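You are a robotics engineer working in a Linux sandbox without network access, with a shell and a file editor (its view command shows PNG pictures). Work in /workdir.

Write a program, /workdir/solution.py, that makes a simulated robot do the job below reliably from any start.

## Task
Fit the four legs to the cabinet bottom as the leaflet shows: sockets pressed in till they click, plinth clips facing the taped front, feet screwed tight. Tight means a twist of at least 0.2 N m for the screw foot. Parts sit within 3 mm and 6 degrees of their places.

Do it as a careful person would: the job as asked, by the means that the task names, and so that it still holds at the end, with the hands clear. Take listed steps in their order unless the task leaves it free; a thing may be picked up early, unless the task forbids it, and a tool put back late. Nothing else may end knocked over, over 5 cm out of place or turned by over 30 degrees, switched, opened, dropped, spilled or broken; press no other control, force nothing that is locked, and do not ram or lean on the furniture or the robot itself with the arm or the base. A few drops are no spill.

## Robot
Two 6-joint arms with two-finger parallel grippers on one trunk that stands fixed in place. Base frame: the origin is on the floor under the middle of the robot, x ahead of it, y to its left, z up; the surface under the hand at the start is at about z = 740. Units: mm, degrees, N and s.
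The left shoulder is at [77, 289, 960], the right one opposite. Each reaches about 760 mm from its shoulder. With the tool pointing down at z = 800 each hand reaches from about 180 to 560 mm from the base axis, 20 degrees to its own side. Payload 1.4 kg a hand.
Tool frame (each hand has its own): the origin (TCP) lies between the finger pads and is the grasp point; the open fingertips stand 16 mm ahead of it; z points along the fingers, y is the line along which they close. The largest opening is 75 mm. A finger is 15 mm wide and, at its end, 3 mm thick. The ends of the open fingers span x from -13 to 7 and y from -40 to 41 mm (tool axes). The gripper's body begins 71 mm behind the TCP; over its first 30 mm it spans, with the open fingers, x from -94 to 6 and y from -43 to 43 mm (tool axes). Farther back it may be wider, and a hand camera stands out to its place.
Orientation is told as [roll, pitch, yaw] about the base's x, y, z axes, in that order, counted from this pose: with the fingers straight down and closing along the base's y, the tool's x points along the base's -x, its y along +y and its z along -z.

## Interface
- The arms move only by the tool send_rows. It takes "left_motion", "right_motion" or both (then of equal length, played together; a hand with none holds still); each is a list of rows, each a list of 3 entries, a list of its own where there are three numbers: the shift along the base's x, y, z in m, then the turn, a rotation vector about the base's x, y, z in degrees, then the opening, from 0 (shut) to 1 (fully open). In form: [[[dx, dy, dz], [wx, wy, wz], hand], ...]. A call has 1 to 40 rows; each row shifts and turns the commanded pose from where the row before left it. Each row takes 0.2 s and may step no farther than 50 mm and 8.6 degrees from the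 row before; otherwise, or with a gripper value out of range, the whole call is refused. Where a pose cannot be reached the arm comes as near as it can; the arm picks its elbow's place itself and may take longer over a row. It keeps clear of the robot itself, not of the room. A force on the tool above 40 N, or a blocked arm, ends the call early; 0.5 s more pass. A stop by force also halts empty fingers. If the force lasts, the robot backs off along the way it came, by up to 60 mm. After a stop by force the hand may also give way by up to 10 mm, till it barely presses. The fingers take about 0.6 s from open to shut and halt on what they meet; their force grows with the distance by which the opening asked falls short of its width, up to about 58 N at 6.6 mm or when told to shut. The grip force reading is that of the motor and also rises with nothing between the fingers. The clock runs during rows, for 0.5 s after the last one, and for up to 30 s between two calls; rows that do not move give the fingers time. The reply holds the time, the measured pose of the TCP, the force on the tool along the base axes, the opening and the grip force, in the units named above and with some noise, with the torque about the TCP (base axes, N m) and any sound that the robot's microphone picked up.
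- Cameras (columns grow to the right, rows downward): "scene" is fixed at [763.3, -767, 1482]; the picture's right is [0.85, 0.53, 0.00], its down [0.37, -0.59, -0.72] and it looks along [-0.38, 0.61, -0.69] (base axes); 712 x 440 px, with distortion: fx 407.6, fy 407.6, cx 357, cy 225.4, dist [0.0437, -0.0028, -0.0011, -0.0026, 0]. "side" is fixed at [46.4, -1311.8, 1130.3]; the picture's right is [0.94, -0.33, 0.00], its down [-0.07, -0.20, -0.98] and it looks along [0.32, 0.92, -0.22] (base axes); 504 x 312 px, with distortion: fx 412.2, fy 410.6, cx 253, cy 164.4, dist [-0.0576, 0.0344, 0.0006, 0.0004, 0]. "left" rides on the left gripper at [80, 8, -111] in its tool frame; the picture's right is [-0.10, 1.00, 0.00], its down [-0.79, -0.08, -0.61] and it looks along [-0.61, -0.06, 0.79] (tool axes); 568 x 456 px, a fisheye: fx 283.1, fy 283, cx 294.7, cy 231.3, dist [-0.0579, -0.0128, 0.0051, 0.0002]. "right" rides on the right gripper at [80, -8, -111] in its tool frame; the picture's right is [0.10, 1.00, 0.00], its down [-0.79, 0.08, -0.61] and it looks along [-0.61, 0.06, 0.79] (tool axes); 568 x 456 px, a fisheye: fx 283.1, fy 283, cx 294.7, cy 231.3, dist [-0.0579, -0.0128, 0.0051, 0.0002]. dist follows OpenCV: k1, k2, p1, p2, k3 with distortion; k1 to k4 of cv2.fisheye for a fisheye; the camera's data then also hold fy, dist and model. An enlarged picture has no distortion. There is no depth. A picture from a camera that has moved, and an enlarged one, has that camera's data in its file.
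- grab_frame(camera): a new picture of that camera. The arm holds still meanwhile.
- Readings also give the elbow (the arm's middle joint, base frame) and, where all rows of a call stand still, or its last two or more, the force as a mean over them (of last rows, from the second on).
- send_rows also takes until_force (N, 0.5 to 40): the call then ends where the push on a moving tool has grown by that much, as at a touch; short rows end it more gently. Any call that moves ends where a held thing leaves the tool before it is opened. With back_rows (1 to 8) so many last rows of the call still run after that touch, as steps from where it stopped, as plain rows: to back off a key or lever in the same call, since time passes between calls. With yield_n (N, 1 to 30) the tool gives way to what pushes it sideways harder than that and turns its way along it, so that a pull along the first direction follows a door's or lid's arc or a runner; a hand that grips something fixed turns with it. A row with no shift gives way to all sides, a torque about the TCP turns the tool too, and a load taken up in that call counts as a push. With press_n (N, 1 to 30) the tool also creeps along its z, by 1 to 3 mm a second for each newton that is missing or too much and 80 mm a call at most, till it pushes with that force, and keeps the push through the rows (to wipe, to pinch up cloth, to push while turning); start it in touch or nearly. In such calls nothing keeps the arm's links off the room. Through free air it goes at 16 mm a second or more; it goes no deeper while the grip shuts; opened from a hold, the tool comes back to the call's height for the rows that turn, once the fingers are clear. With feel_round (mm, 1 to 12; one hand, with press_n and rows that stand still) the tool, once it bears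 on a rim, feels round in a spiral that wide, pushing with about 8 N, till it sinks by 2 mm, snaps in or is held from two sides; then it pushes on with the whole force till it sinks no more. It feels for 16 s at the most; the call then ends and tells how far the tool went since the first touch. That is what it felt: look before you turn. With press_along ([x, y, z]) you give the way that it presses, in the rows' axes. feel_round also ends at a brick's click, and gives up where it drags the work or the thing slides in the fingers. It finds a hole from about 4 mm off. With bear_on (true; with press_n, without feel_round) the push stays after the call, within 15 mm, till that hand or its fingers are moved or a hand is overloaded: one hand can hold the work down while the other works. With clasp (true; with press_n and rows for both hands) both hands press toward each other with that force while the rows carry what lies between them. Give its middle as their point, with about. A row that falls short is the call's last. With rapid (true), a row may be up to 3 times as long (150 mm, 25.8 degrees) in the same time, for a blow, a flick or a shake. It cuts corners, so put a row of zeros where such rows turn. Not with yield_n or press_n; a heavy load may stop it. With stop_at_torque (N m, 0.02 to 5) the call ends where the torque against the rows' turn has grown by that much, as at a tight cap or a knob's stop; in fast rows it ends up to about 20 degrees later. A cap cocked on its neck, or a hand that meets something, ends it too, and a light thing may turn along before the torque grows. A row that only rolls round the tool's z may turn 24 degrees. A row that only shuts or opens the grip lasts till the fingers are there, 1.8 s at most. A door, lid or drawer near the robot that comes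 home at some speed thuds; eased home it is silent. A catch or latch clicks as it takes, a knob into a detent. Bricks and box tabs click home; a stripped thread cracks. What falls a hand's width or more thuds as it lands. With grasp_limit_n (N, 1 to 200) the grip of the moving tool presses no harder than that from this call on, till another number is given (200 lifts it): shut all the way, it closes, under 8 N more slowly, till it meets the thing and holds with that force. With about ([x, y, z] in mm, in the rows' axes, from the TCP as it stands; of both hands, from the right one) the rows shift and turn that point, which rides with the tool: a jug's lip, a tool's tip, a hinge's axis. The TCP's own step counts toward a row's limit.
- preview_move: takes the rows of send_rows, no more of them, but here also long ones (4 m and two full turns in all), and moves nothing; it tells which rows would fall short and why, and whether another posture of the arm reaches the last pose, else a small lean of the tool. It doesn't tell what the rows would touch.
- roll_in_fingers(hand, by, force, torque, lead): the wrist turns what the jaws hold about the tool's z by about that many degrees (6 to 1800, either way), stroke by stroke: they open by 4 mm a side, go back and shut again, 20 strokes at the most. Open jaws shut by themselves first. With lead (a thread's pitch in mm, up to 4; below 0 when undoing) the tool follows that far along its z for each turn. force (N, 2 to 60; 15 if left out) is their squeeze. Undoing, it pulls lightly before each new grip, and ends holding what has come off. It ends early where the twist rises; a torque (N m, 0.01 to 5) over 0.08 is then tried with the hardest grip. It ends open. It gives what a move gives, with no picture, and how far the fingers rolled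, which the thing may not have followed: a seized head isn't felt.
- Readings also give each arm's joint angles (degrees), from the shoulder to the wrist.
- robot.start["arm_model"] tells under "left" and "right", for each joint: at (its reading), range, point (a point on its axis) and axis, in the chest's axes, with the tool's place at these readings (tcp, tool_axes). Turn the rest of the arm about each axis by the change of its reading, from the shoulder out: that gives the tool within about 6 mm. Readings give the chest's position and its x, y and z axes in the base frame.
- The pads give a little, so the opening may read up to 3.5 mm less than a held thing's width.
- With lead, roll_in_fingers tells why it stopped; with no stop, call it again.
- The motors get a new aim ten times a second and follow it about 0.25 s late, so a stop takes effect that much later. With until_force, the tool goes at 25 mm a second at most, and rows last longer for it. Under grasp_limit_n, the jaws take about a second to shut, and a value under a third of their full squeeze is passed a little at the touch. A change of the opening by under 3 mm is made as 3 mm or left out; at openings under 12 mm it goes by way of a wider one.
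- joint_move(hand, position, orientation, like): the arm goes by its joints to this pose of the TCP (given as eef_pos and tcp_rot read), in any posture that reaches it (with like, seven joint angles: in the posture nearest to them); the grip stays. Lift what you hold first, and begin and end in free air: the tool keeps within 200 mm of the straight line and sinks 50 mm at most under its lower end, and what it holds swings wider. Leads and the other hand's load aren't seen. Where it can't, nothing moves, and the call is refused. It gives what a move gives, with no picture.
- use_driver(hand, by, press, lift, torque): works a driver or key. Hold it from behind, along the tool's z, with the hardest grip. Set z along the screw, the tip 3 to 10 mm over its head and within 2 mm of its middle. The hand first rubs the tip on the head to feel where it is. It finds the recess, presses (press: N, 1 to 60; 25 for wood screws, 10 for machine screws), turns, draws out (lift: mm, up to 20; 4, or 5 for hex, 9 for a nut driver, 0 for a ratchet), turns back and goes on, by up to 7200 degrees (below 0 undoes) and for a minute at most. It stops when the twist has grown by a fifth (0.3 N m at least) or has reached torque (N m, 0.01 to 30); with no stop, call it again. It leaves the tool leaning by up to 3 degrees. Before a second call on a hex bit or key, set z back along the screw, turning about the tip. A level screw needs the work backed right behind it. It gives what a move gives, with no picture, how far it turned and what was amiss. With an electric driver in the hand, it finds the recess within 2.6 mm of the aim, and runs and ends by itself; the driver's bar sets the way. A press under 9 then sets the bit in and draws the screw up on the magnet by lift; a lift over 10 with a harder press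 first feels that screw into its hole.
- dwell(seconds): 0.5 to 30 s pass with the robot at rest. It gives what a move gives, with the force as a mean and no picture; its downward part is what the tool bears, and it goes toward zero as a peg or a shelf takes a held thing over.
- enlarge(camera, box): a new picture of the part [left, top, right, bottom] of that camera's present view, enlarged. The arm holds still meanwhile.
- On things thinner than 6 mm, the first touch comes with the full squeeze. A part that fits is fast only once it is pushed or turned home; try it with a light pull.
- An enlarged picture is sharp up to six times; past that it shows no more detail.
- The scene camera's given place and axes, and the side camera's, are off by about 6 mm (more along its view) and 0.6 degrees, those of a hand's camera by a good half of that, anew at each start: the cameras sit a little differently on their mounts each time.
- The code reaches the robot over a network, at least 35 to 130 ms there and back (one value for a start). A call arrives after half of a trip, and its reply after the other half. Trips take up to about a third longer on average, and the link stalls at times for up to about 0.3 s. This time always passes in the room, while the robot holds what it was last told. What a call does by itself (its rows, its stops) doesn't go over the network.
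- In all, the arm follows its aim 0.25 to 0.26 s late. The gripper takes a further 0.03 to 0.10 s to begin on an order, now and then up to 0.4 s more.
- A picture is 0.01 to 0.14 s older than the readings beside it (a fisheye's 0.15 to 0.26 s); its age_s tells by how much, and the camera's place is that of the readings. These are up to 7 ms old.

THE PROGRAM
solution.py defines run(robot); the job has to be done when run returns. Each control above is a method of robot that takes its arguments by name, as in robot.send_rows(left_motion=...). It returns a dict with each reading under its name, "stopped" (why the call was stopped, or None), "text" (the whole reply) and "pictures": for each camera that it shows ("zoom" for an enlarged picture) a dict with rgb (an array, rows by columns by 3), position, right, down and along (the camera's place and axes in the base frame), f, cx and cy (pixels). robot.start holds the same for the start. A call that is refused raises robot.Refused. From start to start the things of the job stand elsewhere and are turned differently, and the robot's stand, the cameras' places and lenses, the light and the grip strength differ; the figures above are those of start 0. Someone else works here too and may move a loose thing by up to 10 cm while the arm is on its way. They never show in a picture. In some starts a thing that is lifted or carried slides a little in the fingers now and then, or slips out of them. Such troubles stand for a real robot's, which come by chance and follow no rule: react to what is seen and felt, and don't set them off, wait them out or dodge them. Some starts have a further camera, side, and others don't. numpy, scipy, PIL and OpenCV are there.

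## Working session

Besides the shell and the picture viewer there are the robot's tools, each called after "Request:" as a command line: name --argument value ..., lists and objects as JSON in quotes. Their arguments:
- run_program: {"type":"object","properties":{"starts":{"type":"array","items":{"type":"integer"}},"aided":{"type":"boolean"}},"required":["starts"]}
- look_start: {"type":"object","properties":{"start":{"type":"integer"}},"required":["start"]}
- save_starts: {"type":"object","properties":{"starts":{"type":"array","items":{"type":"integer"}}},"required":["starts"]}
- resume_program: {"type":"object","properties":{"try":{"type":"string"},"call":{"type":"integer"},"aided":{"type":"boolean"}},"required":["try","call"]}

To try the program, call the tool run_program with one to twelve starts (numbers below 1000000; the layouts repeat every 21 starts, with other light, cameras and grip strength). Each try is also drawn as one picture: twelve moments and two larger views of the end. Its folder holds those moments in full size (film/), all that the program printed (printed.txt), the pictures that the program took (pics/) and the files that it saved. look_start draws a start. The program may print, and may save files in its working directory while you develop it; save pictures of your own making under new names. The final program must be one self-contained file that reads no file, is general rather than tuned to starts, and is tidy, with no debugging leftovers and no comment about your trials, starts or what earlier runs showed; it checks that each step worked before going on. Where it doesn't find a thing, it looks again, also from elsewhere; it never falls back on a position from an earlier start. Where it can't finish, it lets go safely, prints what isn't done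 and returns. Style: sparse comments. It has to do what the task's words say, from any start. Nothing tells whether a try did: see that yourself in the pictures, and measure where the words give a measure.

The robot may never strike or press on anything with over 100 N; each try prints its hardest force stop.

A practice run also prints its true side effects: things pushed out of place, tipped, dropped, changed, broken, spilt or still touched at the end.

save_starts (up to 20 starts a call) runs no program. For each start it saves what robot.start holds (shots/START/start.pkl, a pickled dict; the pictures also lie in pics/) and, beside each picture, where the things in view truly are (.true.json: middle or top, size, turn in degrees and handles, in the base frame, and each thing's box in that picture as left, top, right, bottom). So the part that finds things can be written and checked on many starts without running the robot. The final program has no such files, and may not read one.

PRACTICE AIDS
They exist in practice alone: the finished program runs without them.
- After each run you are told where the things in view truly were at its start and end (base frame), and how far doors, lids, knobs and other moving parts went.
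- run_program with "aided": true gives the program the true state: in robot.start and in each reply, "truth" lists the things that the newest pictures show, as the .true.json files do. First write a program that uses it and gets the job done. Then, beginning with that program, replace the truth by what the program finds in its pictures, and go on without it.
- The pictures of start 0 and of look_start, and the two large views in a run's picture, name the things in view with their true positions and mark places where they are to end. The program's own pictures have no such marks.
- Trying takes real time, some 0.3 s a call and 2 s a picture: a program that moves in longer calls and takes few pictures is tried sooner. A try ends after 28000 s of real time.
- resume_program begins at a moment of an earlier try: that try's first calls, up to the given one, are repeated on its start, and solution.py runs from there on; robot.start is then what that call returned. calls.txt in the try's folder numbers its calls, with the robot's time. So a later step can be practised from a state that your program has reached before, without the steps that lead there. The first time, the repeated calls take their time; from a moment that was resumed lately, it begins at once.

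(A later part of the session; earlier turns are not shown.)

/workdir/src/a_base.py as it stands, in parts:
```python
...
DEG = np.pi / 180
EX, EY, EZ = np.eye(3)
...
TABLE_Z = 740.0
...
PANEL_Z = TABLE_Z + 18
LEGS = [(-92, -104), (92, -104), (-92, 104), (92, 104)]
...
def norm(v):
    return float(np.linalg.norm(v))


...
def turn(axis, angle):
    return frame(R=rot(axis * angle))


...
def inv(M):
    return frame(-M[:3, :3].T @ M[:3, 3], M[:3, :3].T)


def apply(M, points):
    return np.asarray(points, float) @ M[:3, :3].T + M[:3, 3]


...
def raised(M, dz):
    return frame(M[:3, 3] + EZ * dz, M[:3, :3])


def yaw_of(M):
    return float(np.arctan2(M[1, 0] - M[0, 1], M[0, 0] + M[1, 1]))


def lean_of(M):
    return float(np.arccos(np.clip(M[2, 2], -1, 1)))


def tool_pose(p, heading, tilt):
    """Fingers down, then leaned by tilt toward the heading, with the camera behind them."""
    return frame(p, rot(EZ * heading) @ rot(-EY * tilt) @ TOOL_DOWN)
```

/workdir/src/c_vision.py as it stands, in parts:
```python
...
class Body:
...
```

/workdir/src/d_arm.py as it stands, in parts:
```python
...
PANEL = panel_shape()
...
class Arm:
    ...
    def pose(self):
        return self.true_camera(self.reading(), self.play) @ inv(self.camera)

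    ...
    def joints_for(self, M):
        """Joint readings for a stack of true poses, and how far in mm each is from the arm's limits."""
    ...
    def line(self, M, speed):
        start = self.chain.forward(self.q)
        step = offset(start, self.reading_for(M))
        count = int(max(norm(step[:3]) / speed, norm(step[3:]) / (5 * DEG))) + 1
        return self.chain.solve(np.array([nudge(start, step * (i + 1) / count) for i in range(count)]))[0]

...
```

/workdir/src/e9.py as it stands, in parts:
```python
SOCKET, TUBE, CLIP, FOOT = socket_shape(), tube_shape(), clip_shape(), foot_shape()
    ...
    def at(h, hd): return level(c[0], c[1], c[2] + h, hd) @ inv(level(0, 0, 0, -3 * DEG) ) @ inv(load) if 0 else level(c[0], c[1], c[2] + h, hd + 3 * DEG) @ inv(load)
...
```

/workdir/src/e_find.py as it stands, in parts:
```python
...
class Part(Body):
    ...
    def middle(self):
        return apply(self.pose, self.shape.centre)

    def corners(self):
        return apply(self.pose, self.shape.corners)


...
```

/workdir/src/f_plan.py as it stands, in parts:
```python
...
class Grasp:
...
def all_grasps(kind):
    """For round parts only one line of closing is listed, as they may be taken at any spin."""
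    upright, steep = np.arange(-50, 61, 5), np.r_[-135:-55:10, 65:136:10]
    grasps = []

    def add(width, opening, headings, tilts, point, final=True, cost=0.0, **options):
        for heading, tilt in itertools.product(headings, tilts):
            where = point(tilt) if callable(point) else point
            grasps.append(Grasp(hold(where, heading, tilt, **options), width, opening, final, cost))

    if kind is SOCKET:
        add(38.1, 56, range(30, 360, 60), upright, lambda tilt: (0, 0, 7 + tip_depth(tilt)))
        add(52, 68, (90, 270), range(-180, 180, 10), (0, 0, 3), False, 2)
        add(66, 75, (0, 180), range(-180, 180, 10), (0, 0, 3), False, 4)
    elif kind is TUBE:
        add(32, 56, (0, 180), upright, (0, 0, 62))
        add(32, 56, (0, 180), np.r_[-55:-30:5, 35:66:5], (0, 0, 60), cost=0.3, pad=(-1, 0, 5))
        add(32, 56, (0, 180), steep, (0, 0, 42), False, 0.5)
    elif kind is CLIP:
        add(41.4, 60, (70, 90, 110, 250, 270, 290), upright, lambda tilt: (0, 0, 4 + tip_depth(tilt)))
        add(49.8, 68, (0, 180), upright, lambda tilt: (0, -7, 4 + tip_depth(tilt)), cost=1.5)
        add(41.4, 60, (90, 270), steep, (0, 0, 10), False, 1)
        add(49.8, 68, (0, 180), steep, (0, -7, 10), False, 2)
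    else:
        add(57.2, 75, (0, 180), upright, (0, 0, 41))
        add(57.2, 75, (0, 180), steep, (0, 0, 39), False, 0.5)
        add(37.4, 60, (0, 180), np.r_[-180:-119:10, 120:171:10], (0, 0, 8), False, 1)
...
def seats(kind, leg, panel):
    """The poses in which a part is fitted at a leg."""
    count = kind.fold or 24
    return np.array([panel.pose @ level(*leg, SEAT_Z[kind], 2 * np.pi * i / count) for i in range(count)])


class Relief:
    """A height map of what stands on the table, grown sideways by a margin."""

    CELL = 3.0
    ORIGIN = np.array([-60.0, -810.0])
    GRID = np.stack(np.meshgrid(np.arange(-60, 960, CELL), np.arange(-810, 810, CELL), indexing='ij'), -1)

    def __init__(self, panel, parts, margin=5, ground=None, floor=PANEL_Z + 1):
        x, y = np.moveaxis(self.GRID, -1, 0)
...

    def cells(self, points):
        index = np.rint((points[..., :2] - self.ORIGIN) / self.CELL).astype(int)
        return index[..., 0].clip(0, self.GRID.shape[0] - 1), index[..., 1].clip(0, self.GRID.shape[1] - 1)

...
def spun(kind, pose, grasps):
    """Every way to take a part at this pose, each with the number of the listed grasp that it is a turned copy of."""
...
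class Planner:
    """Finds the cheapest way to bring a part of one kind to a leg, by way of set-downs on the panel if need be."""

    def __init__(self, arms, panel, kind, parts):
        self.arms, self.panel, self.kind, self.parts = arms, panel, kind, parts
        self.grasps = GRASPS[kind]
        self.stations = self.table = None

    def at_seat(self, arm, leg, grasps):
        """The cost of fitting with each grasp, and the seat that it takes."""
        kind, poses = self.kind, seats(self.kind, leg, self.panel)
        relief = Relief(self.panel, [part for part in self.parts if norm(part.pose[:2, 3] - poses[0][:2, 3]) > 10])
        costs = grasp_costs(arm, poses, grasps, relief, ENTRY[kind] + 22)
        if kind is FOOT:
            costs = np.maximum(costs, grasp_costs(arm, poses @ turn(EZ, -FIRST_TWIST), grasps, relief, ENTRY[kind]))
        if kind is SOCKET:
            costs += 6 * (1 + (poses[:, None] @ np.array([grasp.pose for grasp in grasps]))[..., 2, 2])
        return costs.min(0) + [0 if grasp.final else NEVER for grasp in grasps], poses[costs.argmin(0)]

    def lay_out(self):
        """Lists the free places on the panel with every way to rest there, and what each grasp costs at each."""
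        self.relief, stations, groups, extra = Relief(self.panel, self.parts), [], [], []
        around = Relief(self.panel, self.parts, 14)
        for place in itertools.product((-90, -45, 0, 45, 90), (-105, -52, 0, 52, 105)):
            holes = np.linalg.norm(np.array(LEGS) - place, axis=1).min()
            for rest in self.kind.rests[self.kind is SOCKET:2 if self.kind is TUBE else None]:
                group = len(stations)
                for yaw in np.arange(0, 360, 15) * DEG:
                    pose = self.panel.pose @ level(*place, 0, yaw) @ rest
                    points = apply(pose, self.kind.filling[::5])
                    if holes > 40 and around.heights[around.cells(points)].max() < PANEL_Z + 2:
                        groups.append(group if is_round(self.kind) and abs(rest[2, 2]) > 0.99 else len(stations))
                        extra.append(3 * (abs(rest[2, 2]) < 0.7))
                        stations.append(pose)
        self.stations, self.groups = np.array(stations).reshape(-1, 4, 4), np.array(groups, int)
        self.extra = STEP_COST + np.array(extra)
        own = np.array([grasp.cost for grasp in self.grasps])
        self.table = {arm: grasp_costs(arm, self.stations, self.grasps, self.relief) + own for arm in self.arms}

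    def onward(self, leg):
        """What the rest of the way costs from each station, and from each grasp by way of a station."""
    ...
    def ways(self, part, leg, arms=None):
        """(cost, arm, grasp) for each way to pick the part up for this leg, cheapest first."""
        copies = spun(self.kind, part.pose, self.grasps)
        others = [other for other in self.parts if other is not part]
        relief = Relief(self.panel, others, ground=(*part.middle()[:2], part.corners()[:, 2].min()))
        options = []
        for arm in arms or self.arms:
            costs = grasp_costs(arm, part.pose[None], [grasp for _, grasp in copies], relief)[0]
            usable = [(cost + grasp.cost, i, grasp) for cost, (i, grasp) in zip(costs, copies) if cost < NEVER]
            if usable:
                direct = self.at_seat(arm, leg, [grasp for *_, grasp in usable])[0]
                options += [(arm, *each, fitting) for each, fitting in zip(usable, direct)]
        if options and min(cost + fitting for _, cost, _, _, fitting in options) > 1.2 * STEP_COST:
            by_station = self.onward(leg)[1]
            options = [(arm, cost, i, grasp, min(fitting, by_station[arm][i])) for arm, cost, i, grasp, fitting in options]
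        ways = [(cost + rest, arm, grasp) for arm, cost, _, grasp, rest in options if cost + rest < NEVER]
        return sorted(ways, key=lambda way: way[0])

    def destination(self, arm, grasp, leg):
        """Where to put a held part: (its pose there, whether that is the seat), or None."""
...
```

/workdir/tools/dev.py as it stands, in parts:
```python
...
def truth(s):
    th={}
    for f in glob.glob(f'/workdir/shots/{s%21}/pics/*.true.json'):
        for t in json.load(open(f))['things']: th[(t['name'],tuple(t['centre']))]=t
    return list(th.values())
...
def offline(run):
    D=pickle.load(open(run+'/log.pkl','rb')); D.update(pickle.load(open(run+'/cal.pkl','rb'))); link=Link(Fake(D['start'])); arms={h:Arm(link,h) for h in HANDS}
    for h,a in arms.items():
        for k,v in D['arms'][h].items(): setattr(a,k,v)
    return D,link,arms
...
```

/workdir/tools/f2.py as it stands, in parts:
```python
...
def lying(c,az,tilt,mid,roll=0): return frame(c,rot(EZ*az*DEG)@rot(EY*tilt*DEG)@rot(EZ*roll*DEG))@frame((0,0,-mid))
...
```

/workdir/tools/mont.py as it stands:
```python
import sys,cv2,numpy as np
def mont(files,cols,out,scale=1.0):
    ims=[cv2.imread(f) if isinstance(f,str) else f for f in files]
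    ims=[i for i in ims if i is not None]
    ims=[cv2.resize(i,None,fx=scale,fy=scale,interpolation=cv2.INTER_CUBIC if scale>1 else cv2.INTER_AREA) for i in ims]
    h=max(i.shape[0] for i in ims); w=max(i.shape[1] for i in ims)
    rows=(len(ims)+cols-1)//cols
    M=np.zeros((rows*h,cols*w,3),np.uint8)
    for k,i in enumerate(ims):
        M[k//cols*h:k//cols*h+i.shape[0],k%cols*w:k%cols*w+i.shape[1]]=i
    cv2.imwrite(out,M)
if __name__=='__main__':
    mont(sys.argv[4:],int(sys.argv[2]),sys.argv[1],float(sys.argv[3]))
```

```bash
cd /workdir; cat > tools/t3.py <<'E'
exec(open('/workdir/tools/dev.py').read())
for s in range(20):
    for t in truth(s):
        if t['tilt']>4:
            c=np.array(t['centre']); d=c[:2]-(60,-300 if c[1]<0 else 300)
            print(s,t['name'],c,'tilt',t['tilt'],'yaw',t['yaw'],'dist %.0f bearing %.0f'%(norm(d),np.arctan2(d[1],d[0])/DEG),t['size'],t['foot_top_z'])
D,link,arms=offline('runs/006_start0'); a=arms['right']; print(a.chain.limits/DEG, a.chain.base)
for r in range(440,700,20):
    print(r,[ (z,[t for t in range(-60,70,5) if a.joints_for(tool_pose((60+r,-300,z),0,t*DEG))[1]>0][:1]) for z in (756,800,850,900)], [t for t in range(-70,70,5) if a.joints_for(tool_pose((60+r,-300,760),np.pi/2,0)@turn(EX,t*DEG))[1]>0][:])
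E
python3 tools/t3.py; cat tools/p4.py
```

```text
0 leg tube [ 639. -334.  756.] tilt 90 yaw -91.0 dist 580 bearing -3 [32.0, 32.0, 96.0] [738.0, 774.0]
0 leg tube [ 651. -264.  756.] tilt 90 yaw 79.0 dist 592 bearing 3 [32.0, 32.0, 96.0] [734.0, 777.0]
0 screw foot [ 391. -449.  764.] tilt 75 yaw -176.0 dist 363 bearing -24 [58.0, 58.0, 44.0] [724.0, 804.0]
1 screw foot [ 392. -468.  764.] tilt 75 yaw 166.0 dist 372 bearing -27 [58.0, 58.0, 44.0] [724.0, 804.0]
3 leg tube [ 631. -296.  756.] tilt 90 yaw -85.0 dist 571 bearing 0 [32.0, 32.0, 96.0] [734.0, 777.0]
4 leg socket [586. 377. 767.] tilt 26 yaw 10.0 dist 532 bearing 8 [52.0, 66.0, 38.0] [739.0, 795.0]
4 leg socket [481. 354. 770.] tilt 7 yaw 82.0 dist 424 bearing 7 [52.0, 66.0, 38.0] [746.0, 793.0]
4 screw foot [ 476. -469.  764.] tilt 75 yaw 165.0 dist 449 bearing -22 [58.0, 58.0, 44.0] [724.0, 804.0]
5 screw foot [ 524. -403.  764.] tilt 75 yaw -24.0 dist 475 bearing -13 [58.0, 58.0, 44.0] [719.0, 809.0]
6 leg tube [ 696. -208.  756.] tilt 90 yaw -98.0 dist 643 bearing 8 [32.0, 32.0, 96.0] [738.0, 774.0]
7 leg tube [ 701. -247.  756.] tilt 90 yaw 89.0 dist 643 bearing 5 [32.0, 32.0, 96.0] [737.0, 775.0]
8 screw foot [ 472. -405.  764.] tilt 75 yaw -153.0 dist 425 bearing -14 [58.0, 58.0, 44.0] [724.0, 804.0]
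10 leg tube [ 639. -258.  756.] tilt 90 yaw 90.0 dist 581 bearing 4 [32.0, 32.0, 96.0] [738.0, 774.0]
11 screw foot [ 588. -410.  764.] tilt 73 yaw -24.0 dist 539 bearing -12 [58.0, 58.0, 44.0] [720.0, 808.0]
13 screw foot [ 646. -313.  764.] tilt 74 yaw -121.0 dist 586 bearing -1 [58.0, 58.0, 44.0] [723.0, 806.0]
15 leg tube [ 682. -231.  756.] tilt 90 yaw -93.0 dist 626 bearing 6 [32.0, 32.0, 96.0] [734.0, 777.0]
16 screw foot [ 450. -448.  764.] tilt 73 yaw -180.0 dist 417 bearing -21 [58.0, 58.0, 44.0] [730.0, 798.0]
17 leg socket [702. 363. 763.] tilt 21 yaw -106.0 dist 645 bearing 6 [52.0, 66.0, 38.0] [730.0, 796.0]
17 leg socket [668. 232. 767.] tilt 23 yaw -59.0 dist 612 bearing -6 [52.0, 66.0, 38.0] [740.0, 795.0]
19 leg tube [ 582. -245.  756.] tilt 90 yaw -95.0 dist 525 bearing 6 [32.0, 32.0, 96.0] [738.0, 774.0]
19 screw foot [ 451. -456.  764.] tilt 73 yaw 178.0 dist 421 bearing -22 [58.0, 58.0, 44.0] [730.0, 798.0]
[[-148.  173.]
 [ -88.  118.]
 [   2.  175.]
 [ -88.   88.]
 [   2.  178.]
 [-118.  118.]] [  59.9 -300.   919.1]
440 [(756, [-5]), (800, [-5]), (850, [0]), (900, [5])] [-15, -10, -5, 0, 5, 10, 15, 20, 25, 30, 35, 40, 45, 50, 55, 60, 65]
460 [(756, [0]), (800, [0]), (850, [5]), (900, [5])] [-10, -5, 0, 5, 10, 15, 20, 25, 30, 35, 40, 45, 50, 55, 60, 65]
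480 [(756, [5]), (800, [5]), (850, [10]), (900, [10])] [-5, 0, 5, 10, 15, 20, 25, 30, 35, 40, 45, 50, 55, 60, 65]
500 [(756, [10]), (800, [10]), (850, [15]), (900, [15])] [0, 5, 10, 15, 20, 25, 30, 35, 40, 45, 50, 55, 60, 65]
520 [(756, [15]), (800, [15]), (850, [15]), (900, [20])] [5, 10, 15, 20, 25, 30, 35, 40, 45, 50, 55, 60, 65]
540 [(756, [20]), (800, [20]), (850, [20]), (900, [25])] [5, 10, 15, 20, 25, 30, 35, 40, 45, 50, 55, 60, 65]
560 [(756, [25]), (800, [25]), (850, [25]), (900, [30])] [10, 15, 20, 25, 30, 35, 40, 45, 50, 55, 60, 65]
580 [(756, [30]), (800, [30]), (850, [30]), (900, [35])] [15, 20, 25, 30, 35, 40, 45, 50, 55, 60, 65]
600 [(756, [30]), (800, [35]), (850, [35]), (900, [40])] [20, 25, 30, 35, 40, 45, 50, 55, 60, 65]
620 [(756, [35]), (800, [40]), (850, [40]), (900, [45])] [25, 30, 35, 40, 45, 50, 55, 60, 65]
640 [(756, [40]), (800, [45]), (850, [45]), (900, [50])] [30, 35, 40, 45, 50, 55, 60, 65]
660 [(756, [50]), (800, [50]), (850, [50]), (900, [55])] [40, 45, 50, 55, 60, 65]
680 [(756, [55]), (800, [55]), (850, [55]), (900, [60])] [45, 50, 55, 60, 65]
exec(open('/workdir/tools/dev.py').read())
s=int(sys.argv[1]); D,link,arms=offline(f'runs/006_start{s}'); panel=Body(PANEL,D['panel']); a=arms['right']
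loose=[Part([k for k in KINDS if k.name==n][0],M) for n,M in pickle.load(open(f'runs/006_start{s}/parts.pkl','rb'))]
for part in loose:
    if part.kind is TUBE and abs(part.pose[2,2])<.5:
        print(part.middle(),part.pose[:3,2],part.corners()[:,2].min())
        relief=Relief(panel,[p for p in loose if p is not part],ground=(*part.middle()[:2],part.corners()[:,2].min()))
        for i,g in spun(TUBE,part.pose,GRASPS[TUBE])[:len(GRASPS[TUBE])]:
            M=part.pose@g.pose; room=min(a.joints_for(M)[1],a.joints_for(raised(M,45))[1])
            if M[2,2]<-.45 and room>-20:
                P=apply(part.pose,g.points); c=P[:,2]-relief.heights[relief.cells(P)]
                print('  ',i,'t%.0f'%(np.sign(-M[2,0])*np.arccos(-M[2,2])/DEG),'roll %.2f room %.0f gap %.1f'%(M[2,1],room,c.min()),apply(inv(g.pose),g.points[c.argmin()]).round())
P=Planner(list(arms.values()),panel,TUBE,loose); rest,by=P.onward(LEGS[0])
lying=abs(P.stations[:,2,2])<.5
print(len(rest),np.sort(rest[lying])[:5],np.sort(rest[~lying])[:5])
for i,g in enumerate(GRASPS[TUBE]):
    if g.pose[1,1]>0: print('%.0f%s:%s/%s/%s'%(np.arctan2(g.pose[0,2],-g.pose[2,2])/DEG,'s' if g.cost==.3 else '',*['%.0f'%x if x<1e5 else '-' for x in (P.table[a][lying,i].min(),P.table[a][~lying,i].min(),by[a][i])]),end='  ')
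```

```bash
cd /workdir; cat runs/011_start0/dev.txt | cut -c1-220; grep -l -i blocked runs/0*/dev.txt runs/0*/printed.txt runs/0*/calls.txt; cat src/e4.py
```

```text
seen 0.6205487598422126 [-1.57  1.5   1.12  0.18 -0.28  0.71]
[ 0.12  0.47 -1.23] 155.2
at [ 0.45 -1.31  0.19  0.11 -0.23 -0.28]
grip 30.7 [-0.85  1.05 -0.39  0.28 -0.02  0.35] 
held 0.5986108884997293 [-0.31  2.26  0.    0.36 -0.17  0.05]
target 0.001126543300547562 [-3.56  0.71 -0.21 -0.   -0.02  0.16]
[ 0.02 -0.02  1.2 ] 178.0
hover t178.0 [-0.03  0.03 27.8   0.21  0.    0.37] F [-3.81 -5.72 -0.64] [ 0.04  0.02 -0.04] w 30.6 
dn27 t179.4 [ 0.52 -0.57 24.53 -0.18 -0.01 -0.19] F [-0.54 -1.28  0.16] [0.04 0.   0.01] w 30.6 
dn22 t180.7 [-0.69 -1.4  18.26 -0.53  0.34 -0.02] F [0.47 0.45 0.37] [ 0.   -0.03 -0.01] w 30.6 
dn12 t182.5 [-0.4  -0.43 10.25 -0.29  0.25 -0.09] F [0.67 1.13 1.32] [-0.01  0.01  0.03] w 30.6 
dn3 t184.3 [-1.41 -1.31  0.48 -0.31  0.35 -0.13] F [-1.26 -1.84  0.59] [-0.02 -0.01 -0.02] w 30.6 
dn-2 t185.6 [-0.85 -1.4  -1.92 -0.26  0.17 -0.13] F [-1.31 -1.8   0.87] [-0.01  0.05  0.03] w 30.6 
F4 t187.4 [-1.01 -1.71 -2.61 -0.35  0.22 -0.02] F [0.81 1.74 4.8 ] [ 0.03 -0.02  0.  ] w 30.6 
F8 t189.1 [-1.69 -2.31 -3.59 -0.53  0.33  0.  ] F [1.35 2.23 8.49] [0.08 0.   0.01] w 30.6 
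F12 t190.9 [-2.94 -2.9  -4.78 -0.76  0.54  0.06] F [-0.5  -0.73 12.02] [ 0.1  -0.05  0.03] w 30.6 
F16 t192.7 [-4.74 -3.64 -5.66 -0.86  0.71  0.15] F [ 0.53  1.26 15.99] [ 0.11 -0.06  0.  ] w 30.6 
relax t194.4 [-1.71 -0.77 -2.24 -0.47 -0.07 -0.02] F [-0.36 -1.72  1.33] [ 0.05 -0.04 -0.04] w 30.6 
open [-0.16 -1.01 -1.47 -0.14 -0.08 -0.01]
done 0.873688952695082 [-0.5  -0.43 -1.5   0.36 -0.44  0.31]
seen 0.8866807517631137 [ 2.09  2.43  0.62  0.13 -0.64 -0.34]
[ 0.32 -0.74 -0.3 ] 216.7
at [ 1.09 -0.02 -0.33 -0.12 -0.32 -0.57]
grip 40.1 [ 1.26 -0.19 -0.21  0.   -0.   -0.01] 
held 0.9372005533806352 [-1.03  0.24  0.82  0.13 -3.45 -0.35]
target 0.5219954820434695 [ 0.3   0.31 -0.18 -0.    0.16  0.06]
[-0.23  0.09  0.91] 236.9
hover t236.9 [-0.17 -0.57 76.09  0.1  -0.04 -0.04] F [ 0.63 -0.7  -0.69] [-0.03  0.02  0.02] w 40.1 
dn92 t238.5 [-1.45 -0.37 68.8  -0.21  0.18  0.04] F [-0.7  -0.14  0.88] [0.01 0.01 0.01] w 40.1 
dn82 t240.0 [-1.57  0.09 59.51 -0.15  0.31  0.11] F [ 1.21 -1.    0.79] [0.   0.04 0.  ] w 40.1 
dn76 t241.4 [-1.37  0.01 53.79 -0.14  0.3   0.06] F [0.25 0.13 0.58] [ 0.    0.03 -0.04] w 40.1 
dn70 t242.8 [-1.4   0.09 47.68 -0.14  0.31  0.09] F [ 0.58 -0.08  1.09] [0.04 0.03 0.01] w 40.1 
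dn55 t244.7 [-0.95 -0.14 32.23 -0.14  0.31  0.08] F [-1.12  1.07  1.1 ] [0.   0.04 0.03] w 40.1 
dn40 t246.7 [-0.76  0.06 17.88 -0.16  0.21  0.08] F [-0.63  0.76  1.09] [0.01 0.07 0.  ] w 40.1 
dn24 t248.6 [-1.3   0.26  1.92 -0.14  0.31  0.09] F [-1.13  0.95  1.03] [ 0.03  0.01 -0.02] w 40.1 
dn20 t250.0 [-1.69  0.8  -2.65  0.11  0.56 -0.01] F [-1.52  1.19  1.2 ] [0.   0.03 0.02] w 40.1 
F4 t251.7 [-5.19  0.67 -9.18 -0.09  1.36 -0.18] F [ 0.38 -0.13  1.  ] [ 0.05  0.02 -0.02] w 40.1 
F8 t253.5 [ -7.    -0.14 -13.15  -0.39   1.92  -0.29] F [ 0.86 -0.69  7.  ] [-0.13 -0.06  0.03] w 40.1 
relax t255.3 [ -6.9    0.52 -12.59  -0.39   1.65  -0.31] F [ 1.36 -1.72  1.26] [-0.01  0.02 -0.03] w 40.1 
open [-0.71  0.91  1.34  0.43  0.13  0.04]
done 0.8341131434682791 [ -6.58   0.62 -25.48  -1.23   0.41   0.12]
seen 0.6273949788936503 [-2.11  0.2   0.66 -0.48  0.46 -0.  ]
[-0.42  0.22  0.62] 276.6
at [-0.39 -0.09 -1.03 -0.22 -0.1   0.06]
grip 55.4 [-0.01 -0.05  0.1  -0.04 -0.    0.02] 
held 0.6856981767711967 [ 0.11  0.34 -0.52 -0.26  0.24 -0.  ]
target 0.6282499383966075 [-6.95  1.79  0.19  0.01  0.32 -0.94]
[-0.17  0.48 -0.78] 299.5
hover t299.5 [ 0.18 -0.63 23.78 -0.54 -0.01 79.88] F [0.58 0.39 0.4 ] [-0.02  0.03  0.03] w 55.4 
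dn95 t301.0 [-1.39 -0.2  16.9   0.17  0.21 80.34] F [1.7  2.67 1.22] [-0.04  0.05 -0.04] w 55.4 
dn91 t302.4 [-1.3  -0.08 15.82  0.21  0.2  80.07] F [2.34 2.74 3.95] [-0.14  0.06  0.03] w 55.4 
dn87 t303.9 [-1.26  0.02 15.61  0.22  0.06 80.02] F [3.93 4.56 7.13] [-0.28  0.06  0.  ] w 55.4 
F4 t305.7 [-1.94 -1.02 14.92  0.15 -0.   80.12] F [-0.95 -0.95  4.14] [-0.02  0.02 -0.05] w 55.4 
runs/008_start0/dev.txt
runs/010_start0/dev.txt
def run(robot):
    link, arms, panel = devboot(robot, 0); a = arms['left']
    D = pickle.load(open('/workdir/runs/006_start0/log.pkl', 'rb')); now = link.reply; link.reply = D['start']; C = a.reading(); link.reply = now
    for n, kw, r, _ in D['log']:
        if n == 'send_rows':
            for d, w, g in kw.get('left_motion', []): C = nudge(C, np.r_[np.array(d) * 1000, np.array(w) * DEG])
    S = dict(C=C); R = []
    def cmd(qs, wait=2, **kw):
        rows = []
        for q in qs:
            M = a.chain.forward(q); rows.append(offset(S['C'], M)); S['C'] = M
        r = a.steps(rows + [np.zeros(6)] * wait, **kw); R.append((q, a.q, a.force(), a.torque(), r.get('left_mean force'))); return r
    def go(q, n=20): return cmd(np.linspace(a.chain.solve(S['C'])[0], q, n)[1:])
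    a.opening = 20
    M = tool_pose((400, 50, 830), -36 * DEG, 0); o = rot(EZ * 36 * DEG)
    q = a.joints_for(M)[0]; go(a.joints_for(raised(M, 80))[0]); go(q, 8)
    def rep(tag):
        d = offset(a.reading(), S['C']); say(tag, np.r_[o @ d[:3], o @ d[3:] / DEG], (a.chain.solve(S['C'])[0] - a.q) / DEG, o @ a.force())
    for i in range(5): a.steps([np.zeros(6)]); rep('still')
    for name, d, n in (('r', (1, 0, 0), 1), ('t', (0, 1, 0), 1), ('r5', (1, 0, 0), 5)):
        for s in [1] * 7 + [-1] * 7:
            st = np.r_[o.T @ d, 0, 0, 0] * s; S['C'] = nudge(S['C'], st); a.steps([st / n] * n + [0 * st] * 3); rep(name + '%+d' % s)
    for j in (2, 3):
        for s in [1] * 6 + [-1] * 6:
            q = a.chain.solve(S['C'])[0] + s * .2 * DEG * np.eye(6)[j]; cmd([q], 3); rep('j%d%+d' % (j + 1, s))
    save(R=R)
```

```bash
cd /workdir; cat runs/010_start0/dev.txt | cut -c1-420; grep -n -i -B3 -A1 blocked runs/008_start0/dev.txt | cut -c1-420; python3 - <<'E'
import pickle
D=pickle.load(open('/workdir/runs/010_start0/log.pkl','rb'))
for n,kw,r,t in D['log']:
    if r.get('stopped'): print(r['text']); print(kw)
E
```

```text
seen 0.8526665241357905 [ 3.14  1.68  0.53  0.2  -0.43 -0.47]
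[0.88 0.48 0.16] 155.6
at [-0.12 -0.64  0.22 -0.25 -0.   -0.02]
grip 37.1 58.3 [-0.05  0.17 -1.7  -0.03 -0.01 -0.36] 
[(np.float64(84.94614508237993), 0), (np.float64(11.961204350520822), 3.141592653589793)]
held 0.43285083132745883 [ 0.43  1.14 -0.75  0.02  0.6   0.25]
[-0.4   0.2   1.09] 172.1
panel 0.9637094749531847 [ 0.47 -0.71  0.11  0.09  0.01  0.19]
[ 0.23  0.41 -0.93] 178.1
hover t178.1 [ 0.17  0.45 13.93 -0.07  0.   -0.06] F [ 1.73 -1.89 -1.01] w 37.1 
dn10 t179.4 [ 0.42 -1.02 10.1  -0.19 -0.28 -0.05] F [-1.8   0.92  0.67] w 37.1 
dn7 t181.0 [ 0.23 -0.79  9.22 -0.09 -0.19 -0.05] F [0.2 1.  2.3] w 37.1 
dn3 t182.7 [ 0.27 -0.46  7.77 -0.61  0.29 -0.03] F [0.2  0.53 5.01] w 37.1 
F4 t184.5 [ 0.71 -0.39  5.74 -0.46  0.32 -0.11] F [-2.29  1.39  8.02] w 37.1 
F8 t186.2 [ 1.04 -0.23  4.46 -0.36  0.31 -0.05] F [ 0.1  -0.32 12.86] w 37.1 
F12 t188.0 [ 1.33  0.06  3.27 -0.27  0.21 -0.12] F [-0.79  0.45 16.41] w 37.1 
F16 t189.8 [ 1.97  0.64 -0.53 -0.08  0.   -0.17] F [ 0.73  0.3  18.54] w 37.1 heard: snap
F20 t191.5 [ 2.59  1.09 -1.18  0.21 -0.2  -0.27] F [-0.27  0.09 24.33] w 37.1 
F25 t193.3 [ 4.6  -0.09 -2.72  0.09 -0.59 -0.26] F [-0.81  0.61 28.55] w 37.1 
F30 t195.0 [ 6.91 -1.34 -6.26 -0.02 -0.89 -0.24] F [ 2.03 -1.73 33.41] w 37.1 
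relax t196.8 [ 1.45  0.97 -0.15  0.39  0.35 -0.21] F [ 2.22 -1.84  9.04] w 37.1 
open [ 6.32 -1.89  0.74 -0.19 -1.59 -0.22]
done 0.5595023886594933 [-0.37 -0.6  -0.39 -0.84 -0.62 -0.4 ]
seen 0.943457464931523 [ 2.11  0.92  1.44  0.21 -0.3  -0.36]
[ 0.02  0.44 -0.12] 213.6
at [ 0.22  0.66  0.83  0.09 -0.41  0.13]
grip 50.7 57.9 [ 0.39  0.18 -0.35  0.02 -0.4  -0.1 ] 
[(np.float64(5.877392718399733), 0), (np.float64(-46.955569607933285), 3.141592653589793)]
held 0.25987543553630943 [ 1.18 -0.26  0.01  0.96  2.36  0.21]
[-0.    0.35 -0.77] 233.3
panel 0.6699929225361488 [-0.31  0.1   0.2  -0.13 -0.15 -0.09]
[-0.07  0.28  0.21] 234.6
hover t234.6 [-0.21  0.23 12.79  0.21 -0.59  0.21] F [-2.89  0.64  0.04] w 50.7 
dn10 t235.9 [-0.33 -1.29  9.2  -0.23 -0.26 -0.16] F [ 7.35 -1.17 -0.47] w 50.7 
dn7 t237.3 [-0.16 -1.18  8.95 -0.07  0.2   0.04] F [ 7.53 -1.13 -0.2 ] w 50.7 
dn3 t239.1 [-0.07 -0.92  8.46 -0.05  0.01  0.44] F [-0.51  1.79  2.88] w 50.7 
F4 t240.8 [ 0.61 -1.11  6.17 -0.11 -0.19  0.38] F [1.92 1.04 5.51] w 50.7 
F8 t242.6 [ 1.23 -1.5   3.54 -0.22 -0.18 -0.1 ] F [ 3.15  0.65 10.51] w 50.7 
F12 t244.3 [ 1.8  -2.16  1.89 -0.43 -0.34 -0.19] F [ 0.97  1.29 14.6 ] w 50.7 
F16 t246.1 [ 2.33 -2.55 -2.53 -0.53 -0.42 -0.26] F [-0.2   1.06 17.57] w 50.7 
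F20 t247.8 [ 3.25 -2.61 -3.67 -0.64 -0.67 -0.3 ] F [-1.68  2.04 22.26] w 50.7 heard: snap
F25 t249.6 [ 5.47 -2.9  -5.97 -0.65 -1.   -0.28] F [ 2.65  0.57 27.82] w 50.7 
F30 t251.0 [ 1.22  1.32 -0.05  0.86 -0.35 -0.36] F [10.5 -1.6  0.3] w 50.7 stops so far: 1 | stopped in row 5 (left hand): the arm was blocked (hand on something outside); the commanded pose is now the measured one
relax t252.8 [ 1.13  0.23 -0.46  0.57 -0.08 -0.31] F [1.99 0.   4.4 ] w 50.7 stops so far: 1
open [ 0.39 -0.48  0.37 -0.29 -0.47 -0.02]
done 0.48267394747880693 [-0.94 -0.29 -0.39  4.   -0.63 -0.59]
64-3 [-0.02  0.95  0.37  1.7  -0.05  0.09] [556.01  89.82 772.89] [0.4, 0.05, 3.49] [-0.01 -0.02 -0.02] None
65-8 [-0.    3.04  1.46  4.41 -0.44  0.01] [554.89  90.03 771.91] [1.75, -0.92, 8.6] [-0.07  0.    0.03] None
66-15 [ 0.05  5.68  2.94  7.83 -0.87  0.29] [552.55  90.71 770.49] [1.11, -0.79, 15.1] [-0.07 -0.09 -0.01] None
67:25 [-0.08  9.32  5.59 14.75 -1.95  0.33] [559.3   87.69 774.54] [-0.38, 0.08, 24.83] [-0.05 -0.11 -0.02] stopped in row 8 (left hand): the arm was blocked (hand on something outside); the commanded pose is now the measured one
t: 251.0
left_eef_pos: [554.2, 96.3, 772.4]
left_tcp_rot: [0.2, -31.3, -97.1]
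left_ft_force: [10.5, -1.6, 0.3]
left_ft_torque: [0.13, 0.34, -0.05]
left_gripper_width: 50.7
left_grip_force: 58.3
left_joint angles: [17.3, 69.1, 0.0, 44.6, 60.0, 59.3, -78.1]
left_elbow: [315.1, 220.8, 1054.0]
right_eef_pos: [317.8, -455.1, 978.2]
right_tcp_rot: [-0.7, -7.4, -15.8]
right_ft_force: [0.6, 1.4, -0.1]
right_ft_torque: [-0.02, 0.01, -0.02]
right_gripper_width: 75.0
right_grip_force: 0.1
right_joint angles: [-29.6, 8.7, 0.0, 94.8, 69.1, 88.9, -13.7]
right_elbow: [112.1, -330.0, 1221.1]
left joints allow a turn about the tool's z of: [30.0, -30.0]
chest position: [-0.1, -0.0, 960.0]
chest axes: [[1.0, 0.0, 0.0], [0.0, 1.0, 0.0], [0.0, 0.0, 1.0]]
stops so far: 1
stopped in row 5 (left hand): the arm was blocked (hand on something outside); the commanded pose is now the measured one
{'left_motion': [[[-0.004049913478251085, 0.0023822986978964877, -0.004545915921033497], [0.5367285742177763, 0.6560533249191496, -0.045581015267497985], 0.0], [[-0.00410199211971053, 0.0023979258135986754, -0.004473144416118885], [0.5358151703418337, 0.6564034080022123, -0.04982989048650215], 0.0], [[-0.004152956799899869, 0.0024131300684149437, -0.004399674120840473], [0.5348461109372532, 0.6567710025427423, -0.0540672010473811], 0.0], [[-0.004202798177808972, 0.002427909452250532, -0.00432552504962473], [0.5338215404281081, 0.6571560249536489, -0.05829214601636658], 0.0], [[0.0, 0.0, 0.0], [0.0, 0.0, 0.0], 0.0], [[0.0, 0.0, 0.0], [0.0, 0.0, 0.0], 0.0]]}
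```

```bash
cd /workdir; python3 - <<'E'
import re
p='src/f_plan.py'; s=open(p).read()
s=s.replace("""    upright, steep = np.arange(-50, 61, 5), np.r_[-135:-55:10, 65:136:10]
""","""    upright, steep = np.arange(-50, 61, 5), np.r_[-140:-55:5, 60:141:5]
""")
s=s.replace("""        add(32, 56, (0, 180), upright, (0, 0, 62))
        add(32, 56, (0, 180), np.r_[-55:-30:5, 35:66:5], (0, 0, 60), cost=0.3, pad=(-1, 0, 5))
        add(32, 56, (0, 180), steep, (0, 0, 42), False, 0.5)
""","""        # The hexagon has to show in the camera.
        add(32, 56, (0, 180), upright[upright >= 10], (0, 0, 62))
        add(32, 56, (0, 180), upright[upright < 10], (0, 0, 62), cost=2)
        add(32, 56, (0, 180), np.r_[35:66:5], (0, 0, 60), cost=0.3, pad=(-1, 0, 5))
        add(32, 56, (0, 180), np.r_[-55:-30:5], (0, 0, 60), cost=2, pad=(-1, 0, 5))
        add(32, 56, (0, 180), steep, (0, 0, 46), False, 0.5, pad=(-1, 0, 5))
""")
a=s.index("class Relief:"); b=s.index("    def cells(self, points):")
s=s[:a]+'''class Bench:
    """What is known of the things on the table."""

    def __init__(self):
        self.panel = self.leaflet = None
        self.loose, self.fitted = [], {}

    def parts(self, *but):
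        return [part for part in [*self.loose, *self.fitted.values()] if part not in but]

    def bodies(self, *but):
        return [self.panel] + self.parts(*but)

    def away_from(self, pose):
        """The parts that aren't on the upright line through this pose."""
        return [part for part in self.parts() if norm(part.pose[:2, 3] - pose[:2, 3]) > 10]


class Relief:
    """A height map of what stands on the table, grown sideways by a margin."""

    CELL = 3.0
    ORIGIN = np.array([-60.0, -810.0])
    GRID = np.stack(np.meshgrid(np.arange(-60, 960, CELL), np.arange(-810, 810, CELL), indexing='ij'), -1).astype(np.float32)

    def __init__(self, bench, parts, margin=5, ground=None, floor=PANEL_Z + 1):
        x, y = np.moveaxis(self.GRID, -1, 0)
        heights = np.full(x.shape, floor, np.float32)
        if ground is not None:
            heights[np.hypot(x - ground[0], y - ground[1]) < 80] = min(ground[2], floor)
        if bench.panel and floor < PANEL_Z + 2:
            across, along = self.local(bench.panel.pose)
            heights[(abs(across) < 132) & (abs(along) < 150)] = PANEL_Z
        if bench.leaflet is not None:
            ahead, aside = self.local(bench.leaflet)
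            heights = np.where(abs(aside) < 216, np.maximum(heights, np.minimum(TABLE_Z + 1.8 * (ahead + 6), 1010)), heights)
        # The robot's beam and shoulders.
        heights[x < 175] = 880
        heights[np.hypot(x - 60, abs(y) - 300) < 70] = 1300
        for part in parts:
            points = apply(part.pose, np.r_[part.kind.filling, part.shape.points])
            np.maximum.at(heights, self.cells(points), points[:, 2])
        size = 2 * round(margin / self.CELL) + 1
        self.heights = cv2.dilate(np.float32(heights), cv2.getStructuringElement(cv2.MORPH_ELLIPSE, (size, size)))

    def local(self, pose):
        x, y = self.GRID[:, 0, 0, None] - pose[0, 3], self.GRID[0, :, 1] - pose[1, 3]
        return x * pose[0, 0] + y * pose[1, 0], x * pose[0, 1] + y * pose[1, 1]

'''+s[b:]
s=s.replace("""    def __init__(self, arms, panel, kind, parts):
        self.arms, self.panel, self.kind, self.parts = arms, panel, kind, parts
""","""    def __init__(self, arms, bench, kind):
        self.arms, self.bench, self.panel, self.kind = arms, bench, bench.panel, kind
""")
s=s.replace("Relief(self.panel, [part for part in self.parts if norm(part.pose[:2, 3] - poses[0][:2, 3]) > 10])","Relief(self.bench, self.bench.away_from(poses[0]))")
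s=s.replace("Relief(self.panel, self.parts), []","Relief(self.bench, self.bench.parts()), []").replace("Relief(self.panel, self.parts, 14)","Relief(self.bench, self.bench.parts(), 14)")
s=s.replace("""        others = [other for other in self.parts if other is not part]
        relief = Relief(self.panel, others, ground""","""        relief = Relief(self.bench, self.bench.parts(part), ground""")
open(p,'w').write(s)
E
cat > tools/p3.py <<'E'
t0=__import__('time').time()
exec(open('/workdir/tools/dev.py').read())
def desc(arm,M):
    z=M[:3,2]; q,room=arm.joints_for(M); return '%s t%.0f r%.0f'%(arm.name[0],np.sign(-M[2,0] or 1)*np.arccos(-z[2])/DEG,room)
def load(s):
    D,link,arms=offline(f'runs/006_start{s}'); B=Bench(); B.panel=Body(PANEL,D['panel']); B.leaflet=pickle.load(open(f'runs/006_start{s}/leaflet.pkl','rb'))
    B.loose=[Part([k for k in KINDS if k.name==n][0],M) for n,M in pickle.load(open(f'runs/006_start{s}/parts.pkl','rb'))]
    return list(arms.values()),B
if __name__=='__main__':
  for s in map(int,sys.argv[1:]):
    arms,B=load(s); panel=B.panel; t0=time.time(); out=[]; steps=0
    for kind in KINDS:
        legs=sorted(LEGS[:2] if kind is CLIP else LEGS,key=lambda l:-apply(panel.pose,(*l,0))[0]); line=[]
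        while legs:
            P=Planner(arms,B,kind); cand=[p for p in B.loose if p.kind is kind]; leg=legs.pop(0)
            W=[P.ways(p,leg) for p in cand]; j=np.argmin([w[0][0] if w else 200 for w in W])
            part=cand[j]; ways=W[j]; txt='(%d,%d,%d°)'%(*part.middle()[:2],lean_of(part.pose)/DEG)
            B.loose.remove(part); n=0
            for n in range(5):
                if not ways: txt+=' NONE'; break
                c,arm,g=ways[0]; P=Planner(arms,B,kind); d=P.destination(arm,g,leg); steps+=1
                if d is None: txt+=' NODEST'; break
                txt+=' [%s > %s%s%s]'%(desc(arm,part.pose@g.pose),desc(arm,d[0]@g.pose)[2:],'' if d[1] else ' %d°'%(lean_of(d[0])/DEG),' w%d'%g.width if g.cost>1 else ''); part.pose=d[0]
                if d[1]: break
                ways=P.ways(part,leg)
            part.pose=seats(kind,leg,panel)[0]; B.fitted[kind,leg]=part
            if n or 'NO' in txt or ' w' in txt: line.append(txt)
        if line: out.append('  '+kind.name+' '+'; '.join(line))
    print(s,'panel',panel.pose[:2,3].round(),'%.0f'%(yaw_of(panel.pose)/DEG),'steps',steps,'%.0fs'%(time.time()-t0)); print('\n'.join(out))
E
cat > tools/p3.sh <<'E'
export OMP_NUM_THREADS=1 OPENBLAS_NUM_THREADS=1
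python3 tools/p3.py 0 1 4 5 7 8 > v/o1.txt 2>&1 &  python3 tools/p3.py 11 13 14 17 18 19 > v/o2.txt 2>&1; wait; cat v/o1.txt v/o2.txt
E
time bash tools/p3.sh
```

```text
0 panel [455.  20.] 172 steps 12 7s
  tube (620,-324,89°) NONE; (638,-254,89°) NONE
1 panel [470. -45.] -96 steps 14 4s

4 panel [450. -30.] -80 steps 14 4s

5 panel [505.  50.] -76 steps 14 6s

7 panel [545.  -5.] -88 steps 15 12s
  socket (515,375,0°) [l t-6 r65 > t19 r123 23°] [r t50 r117 > t45 r33]
  tube (704,-258,89°) NONE
  foot (491,-412,0°) [r t21 r118 > t20 r82 0°] [l t50 r104 > t50 r54]
8 panel [465.  60.] 8 steps 15 7s
  clip (351,422,0°) [l t15 r111 > t15 r85 0°] [r t50 r106 > t50 r34]; (364,328,0°) [l t29 r37 > t30 r46 w49]
11 panel [520.  55.] -96 steps 14 5s
  clip (392,299,0°) [l t15 r81 > t15 r90 w49]
13 panel [535.  35.] -100 steps 15 10s
  foot (669,-321,72°) [r t45 r58 > t41 r74 73°] [l t-39 r19 > t35 r132]
14 panel [385.  20.] 88 steps 14 4s

17 panel [540.  10.] -92 steps 15 11s
  socket (542,272,0°) [l t21 r63 > t-11 r69 23°] [r t27 r128 > t45 r29]; (701,366,21°) NONE
  foot (532,-451,0°) [r t25 r108 > t25 r100 0°] [l t50 r99 > t50 r47]
18 panel [525. -65.] -92 steps 15 7s
  socket (482,321,0°) [l t20 r100 > t-11 r73 23°] [r t18 r90 > t35 r29]
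19 panel [425.  -5.] -176 steps 13 6s
  tube (594,-232,90°) NONE
  clip (297,371,0°) [l t25 r59 > t25 r86 w49]
real	0m45.783s
user	1m21.529s
sys	0m1.751s
```

```bash
cd /workdir; cat > tools/p4.py <<'E'
exec(open('/workdir/tools/p3.py').read().split("if __name__")[0])
for s in map(int,sys.argv[1:]):
  arms,B=load(s); print(s,'leaflet',B.leaflet[:2,3].round(),round(yaw_of(B.leaflet)/DEG))
  for part in B.loose:
    if (part.kind is TUBE and abs(part.pose[2,2])<.5) or (part.kind is SOCKET and part.middle()[0]>690):
        a=arms[int(part.middle()[1]<0)]
        print(part.middle(),part.pose[:3,2],part.corners()[:,2].min())
        relief=Relief(B,B.parts(part),ground=(*part.middle()[:2],part.corners()[:,2].min())); rows=[]
        for i,g in spun(part.kind,part.pose,GRASPS[part.kind]):
            M=part.pose@g.pose; room=min(a.joints_for(M)[1],a.joints_for(raised(M,45))[1])
            if M[2,2]<-.45 and room>-5 and abs(M[2,1])<.5:
                P=apply(part.pose,g.points); c=P[:,2]-relief.heights[relief.cells(P)]
                rows.append((-c.min(),'   %d t%.0f roll %.2f room %.0f gap %.1f %s'%(i,np.sign(-M[2,0])*np.arccos(-M[2,2])/DEG,M[2,1],room,c.min(),apply(inv(g.pose),g.points[c.argmin()]).round())))
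        print('\n'.join(r[1] for r in sorted(rows)[:5]))
        P=Planner(arms,B,part.kind); rest,by=P.onward(LEGS[0]); lying=abs(P.stations[:,2,2])<.5
        print(len(rest),np.sort(rest[lying])[:3],np.sort(rest[~lying])[:3])
E
python3 tools/p4.py 0 7 17 19
```

```text
0 leaflet [677.  -7.] 4
[ 620.53 -324.38  757.26] [ 1.   -0.08  0.  ] 741.2020682467529
   132 t25 roll -0.00 room 16 gap 4.4 [ 6. 28. 15.]
   133 t30 roll -0.00 room 38 gap 4.2 [ 6. 28. 15.]
   134 t35 roll -0.00 room 59 gap -0.9 [  90.  -23. -102.]
   97 t25 roll -0.26 room -4 gap -3.0 [ 6. 31. 15.]
   132 t29 roll 0.26 room 13 gap -3.2 [  6. -31.  15.]
1008 [17.05 17.06 17.08] [12.46 12.46 12.46]
[ 638.19 -254.84  755.9 ] [ 0.97 -0.24  0.01] 739.9023587330518
   132 t25 roll 0.00 room 1 gap 4.3 [ 6. 28. 15.]
   136 t45 roll 0.00 room 82 gap 4.3 [ 6. 28. 15.]
   133 t30 roll 0.00 room 22 gap 4.2 [ 6. 28. 15.]
   135 t40 roll 0.00 room 63 gap 4.1 [ 6. 28. 15.]
   134 t35 roll 0.00 room 43 gap 4.1 [ 6. 28. 15.]
1008 [17.05 17.06 17.08] [12.46 12.46 12.46]
7 leaflet [759. -46.] 7
[ 704.46 -258.12  758.07] [ 1.   -0.02  0.01] 741.9508048399604
   136 t45 roll 0.00 room 24 gap 4.4 [ 6. 28. 15.]
   135 t40 roll 0.00 room 4 gap 4.3 [ 6. 28. 15.]
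   137 t50 roll 0.00 room 42 gap -2.7 [  90.  -23. -102.]
   102 t47 roll -0.26 room 18 gap -3.2 [ 6. 31. 15.]
   136 t47 roll 0.26 room 28 gap -3.2 [  6. -31.  15.]
1008 [17.1  17.16 17.26] [11.76 11.76 11.76]
17 leaflet [788.  13.] -5
[701.91 366.36 763.25] [0.34 0.13 0.93] 740.4823103650091
   199 t54 roll -0.23 room 20 gap -37.6 [  90.  -23. -102.]
2016 [1000013. 1000013. 1000013.] [12.67 12.67 12.68]
19 leaflet [654.  51.] 10
[ 594.07 -232.69  756.71] [ 1.   -0.05 -0.01] 740.7268858330913
   130 t15 roll -0.00 room 6 gap 4.9 [ 6. 28. 15.]
   131 t20 roll -0.00 room 28 gap 4.6 [ 6. 28. 15.]
   132 t25 roll -0.00 room 49 gap 4.3 [ 6. 28. 15.]
   136 t45 roll -0.00 room 131 gap 4.2 [ 6. 28. 15.]
   133 t30 roll -0.00 room 70 gap 4.2 [ 6. 28. 15.]
1008 [17.04 17.06 17.08] [12.02 12.02 12.02]
```

```bash
cd /workdir; cat > tools/p5.py <<'E'
exec(open('/workdir/tools/p3.py').read().split("if __name__")[0])
arms,B=load(19); panel=B.panel
legs=sorted(LEGS,key=lambda l:-apply(panel.pose,(*l,0))[0])
for kind,n in ((SOCKET,4),(TUBE,3)):
    for leg,p in zip(legs[:n],[p for p in B.loose if p.kind is kind and (kind is SOCKET or abs(p.pose[2,2])>.5)]):
        B.loose.remove(p); p.pose=seats(kind,leg,panel)[0]; B.fitted[kind,leg]=p
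part=[p for p in B.loose if p.kind is TUBE][0]; P=Planner(arms,B,TUBE); rest,by=P.onward(legs[3]); lying=abs(P.stations[:,2,2])<.5
print(len(rest),lying.sum(),np.sort(rest[lying])[:3],np.sort(rest[~lying])[:3])
for a in arms:
  print(a.name)
  for i,g in enumerate(GRASPS[TUBE]):
    if g.pose[1,1]>0 and g.cost in (.3,.5): print('%d %.0f%s:%s/%s/%s'%(i,np.arctan2(g.pose[0,2],-g.pose[2,2])/DEG,'s' if g.cost==.3 else '',*['%.0f'%x if x<1e5 else '-' for x in (P.table[a][lying,i].min(),P.table[a][~lying,i].min(),by[a][i])]),end='  ')
print(P.ways(part,legs[3])[:1])
E
python3 tools/p5.py
```

```text
502 222 [17.17 17.18 17.26] [11.67 11.67 11.67]
left
46 35s:-/1/13  47 40s:-/2/13  48 45s:-/2/14  49 50s:-/2/14  50 55s:2/2/14  51 60s:2/3/14  52 65s:2/-/19  70 -140:-/-/-  71 -135:-/-/-  72 -130:-/-/-  73 -125:-/-/-  74 -120:-/-/-  75 -115:-/-/-  76 -110:-/-/-  77 -105:-/-/-  78 -100:-/-/-  79 -95:-/-/-  80 -90:-/-/-  81 -85:-/-/-  82 -80:-/-/-  83 -75:-/-/-  84 -70:-/-/-  85 -65:-/-/-  86 -60:-/-/-  87 60:2/3/15  88 65:2/-/19  89 70:2/-/19  90 75:2/-/19  91 80:2/-/19  92 85:2/-/19  93 90:2/-/19  94 95:2/-/19  95 100:2/-/19  96 105:2/-/19  97 110:2/-/19  98 115:2/-/19  99 120:2/-/19  100 125:2/-/20  101 130:2/-/20  102 135:3/-/20  103 140:3/-/20  right
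46 35s:-/1/13  47 40s:-/2/13  48 45s:-/2/14  49 50s:-/2/14  50 55s:2/2/14  51 60s:2/3/14  52 65s:2/-/19  70 -140:-/-/-  71 -135:-/-/-  72 -130:-/-/-  73 -125:-/-/-  74 -120:-/-/-  75 -115:-/-/-  76 -110:-/-/-  77 -105:-/-/-  78 -100:-/-/-  79 -95:-/-/-  80 -90:-/-/-  81 -85:-/-/-  82 -80:-/-/-  83 -75:-/-/-  84 -70:-/-/-  85 -65:-/-/-  86 -60:-/-/-  87 60:2/3/14  88 65:2/-/19  89 70:2/-/19  90 75:2/-/19  91 80:2/-/19  92 85:2/-/19  93 90:2/-/19  94 95:2/-/19  95 100:2/-/19  96 105:2/-/19  97 110:2/-/19  98 115:2/-/19  99 120:2/-/20  100 125:2/-/20  101 130:2/-/20  102 135:3/-/20  103 140:3/-/20  []
```

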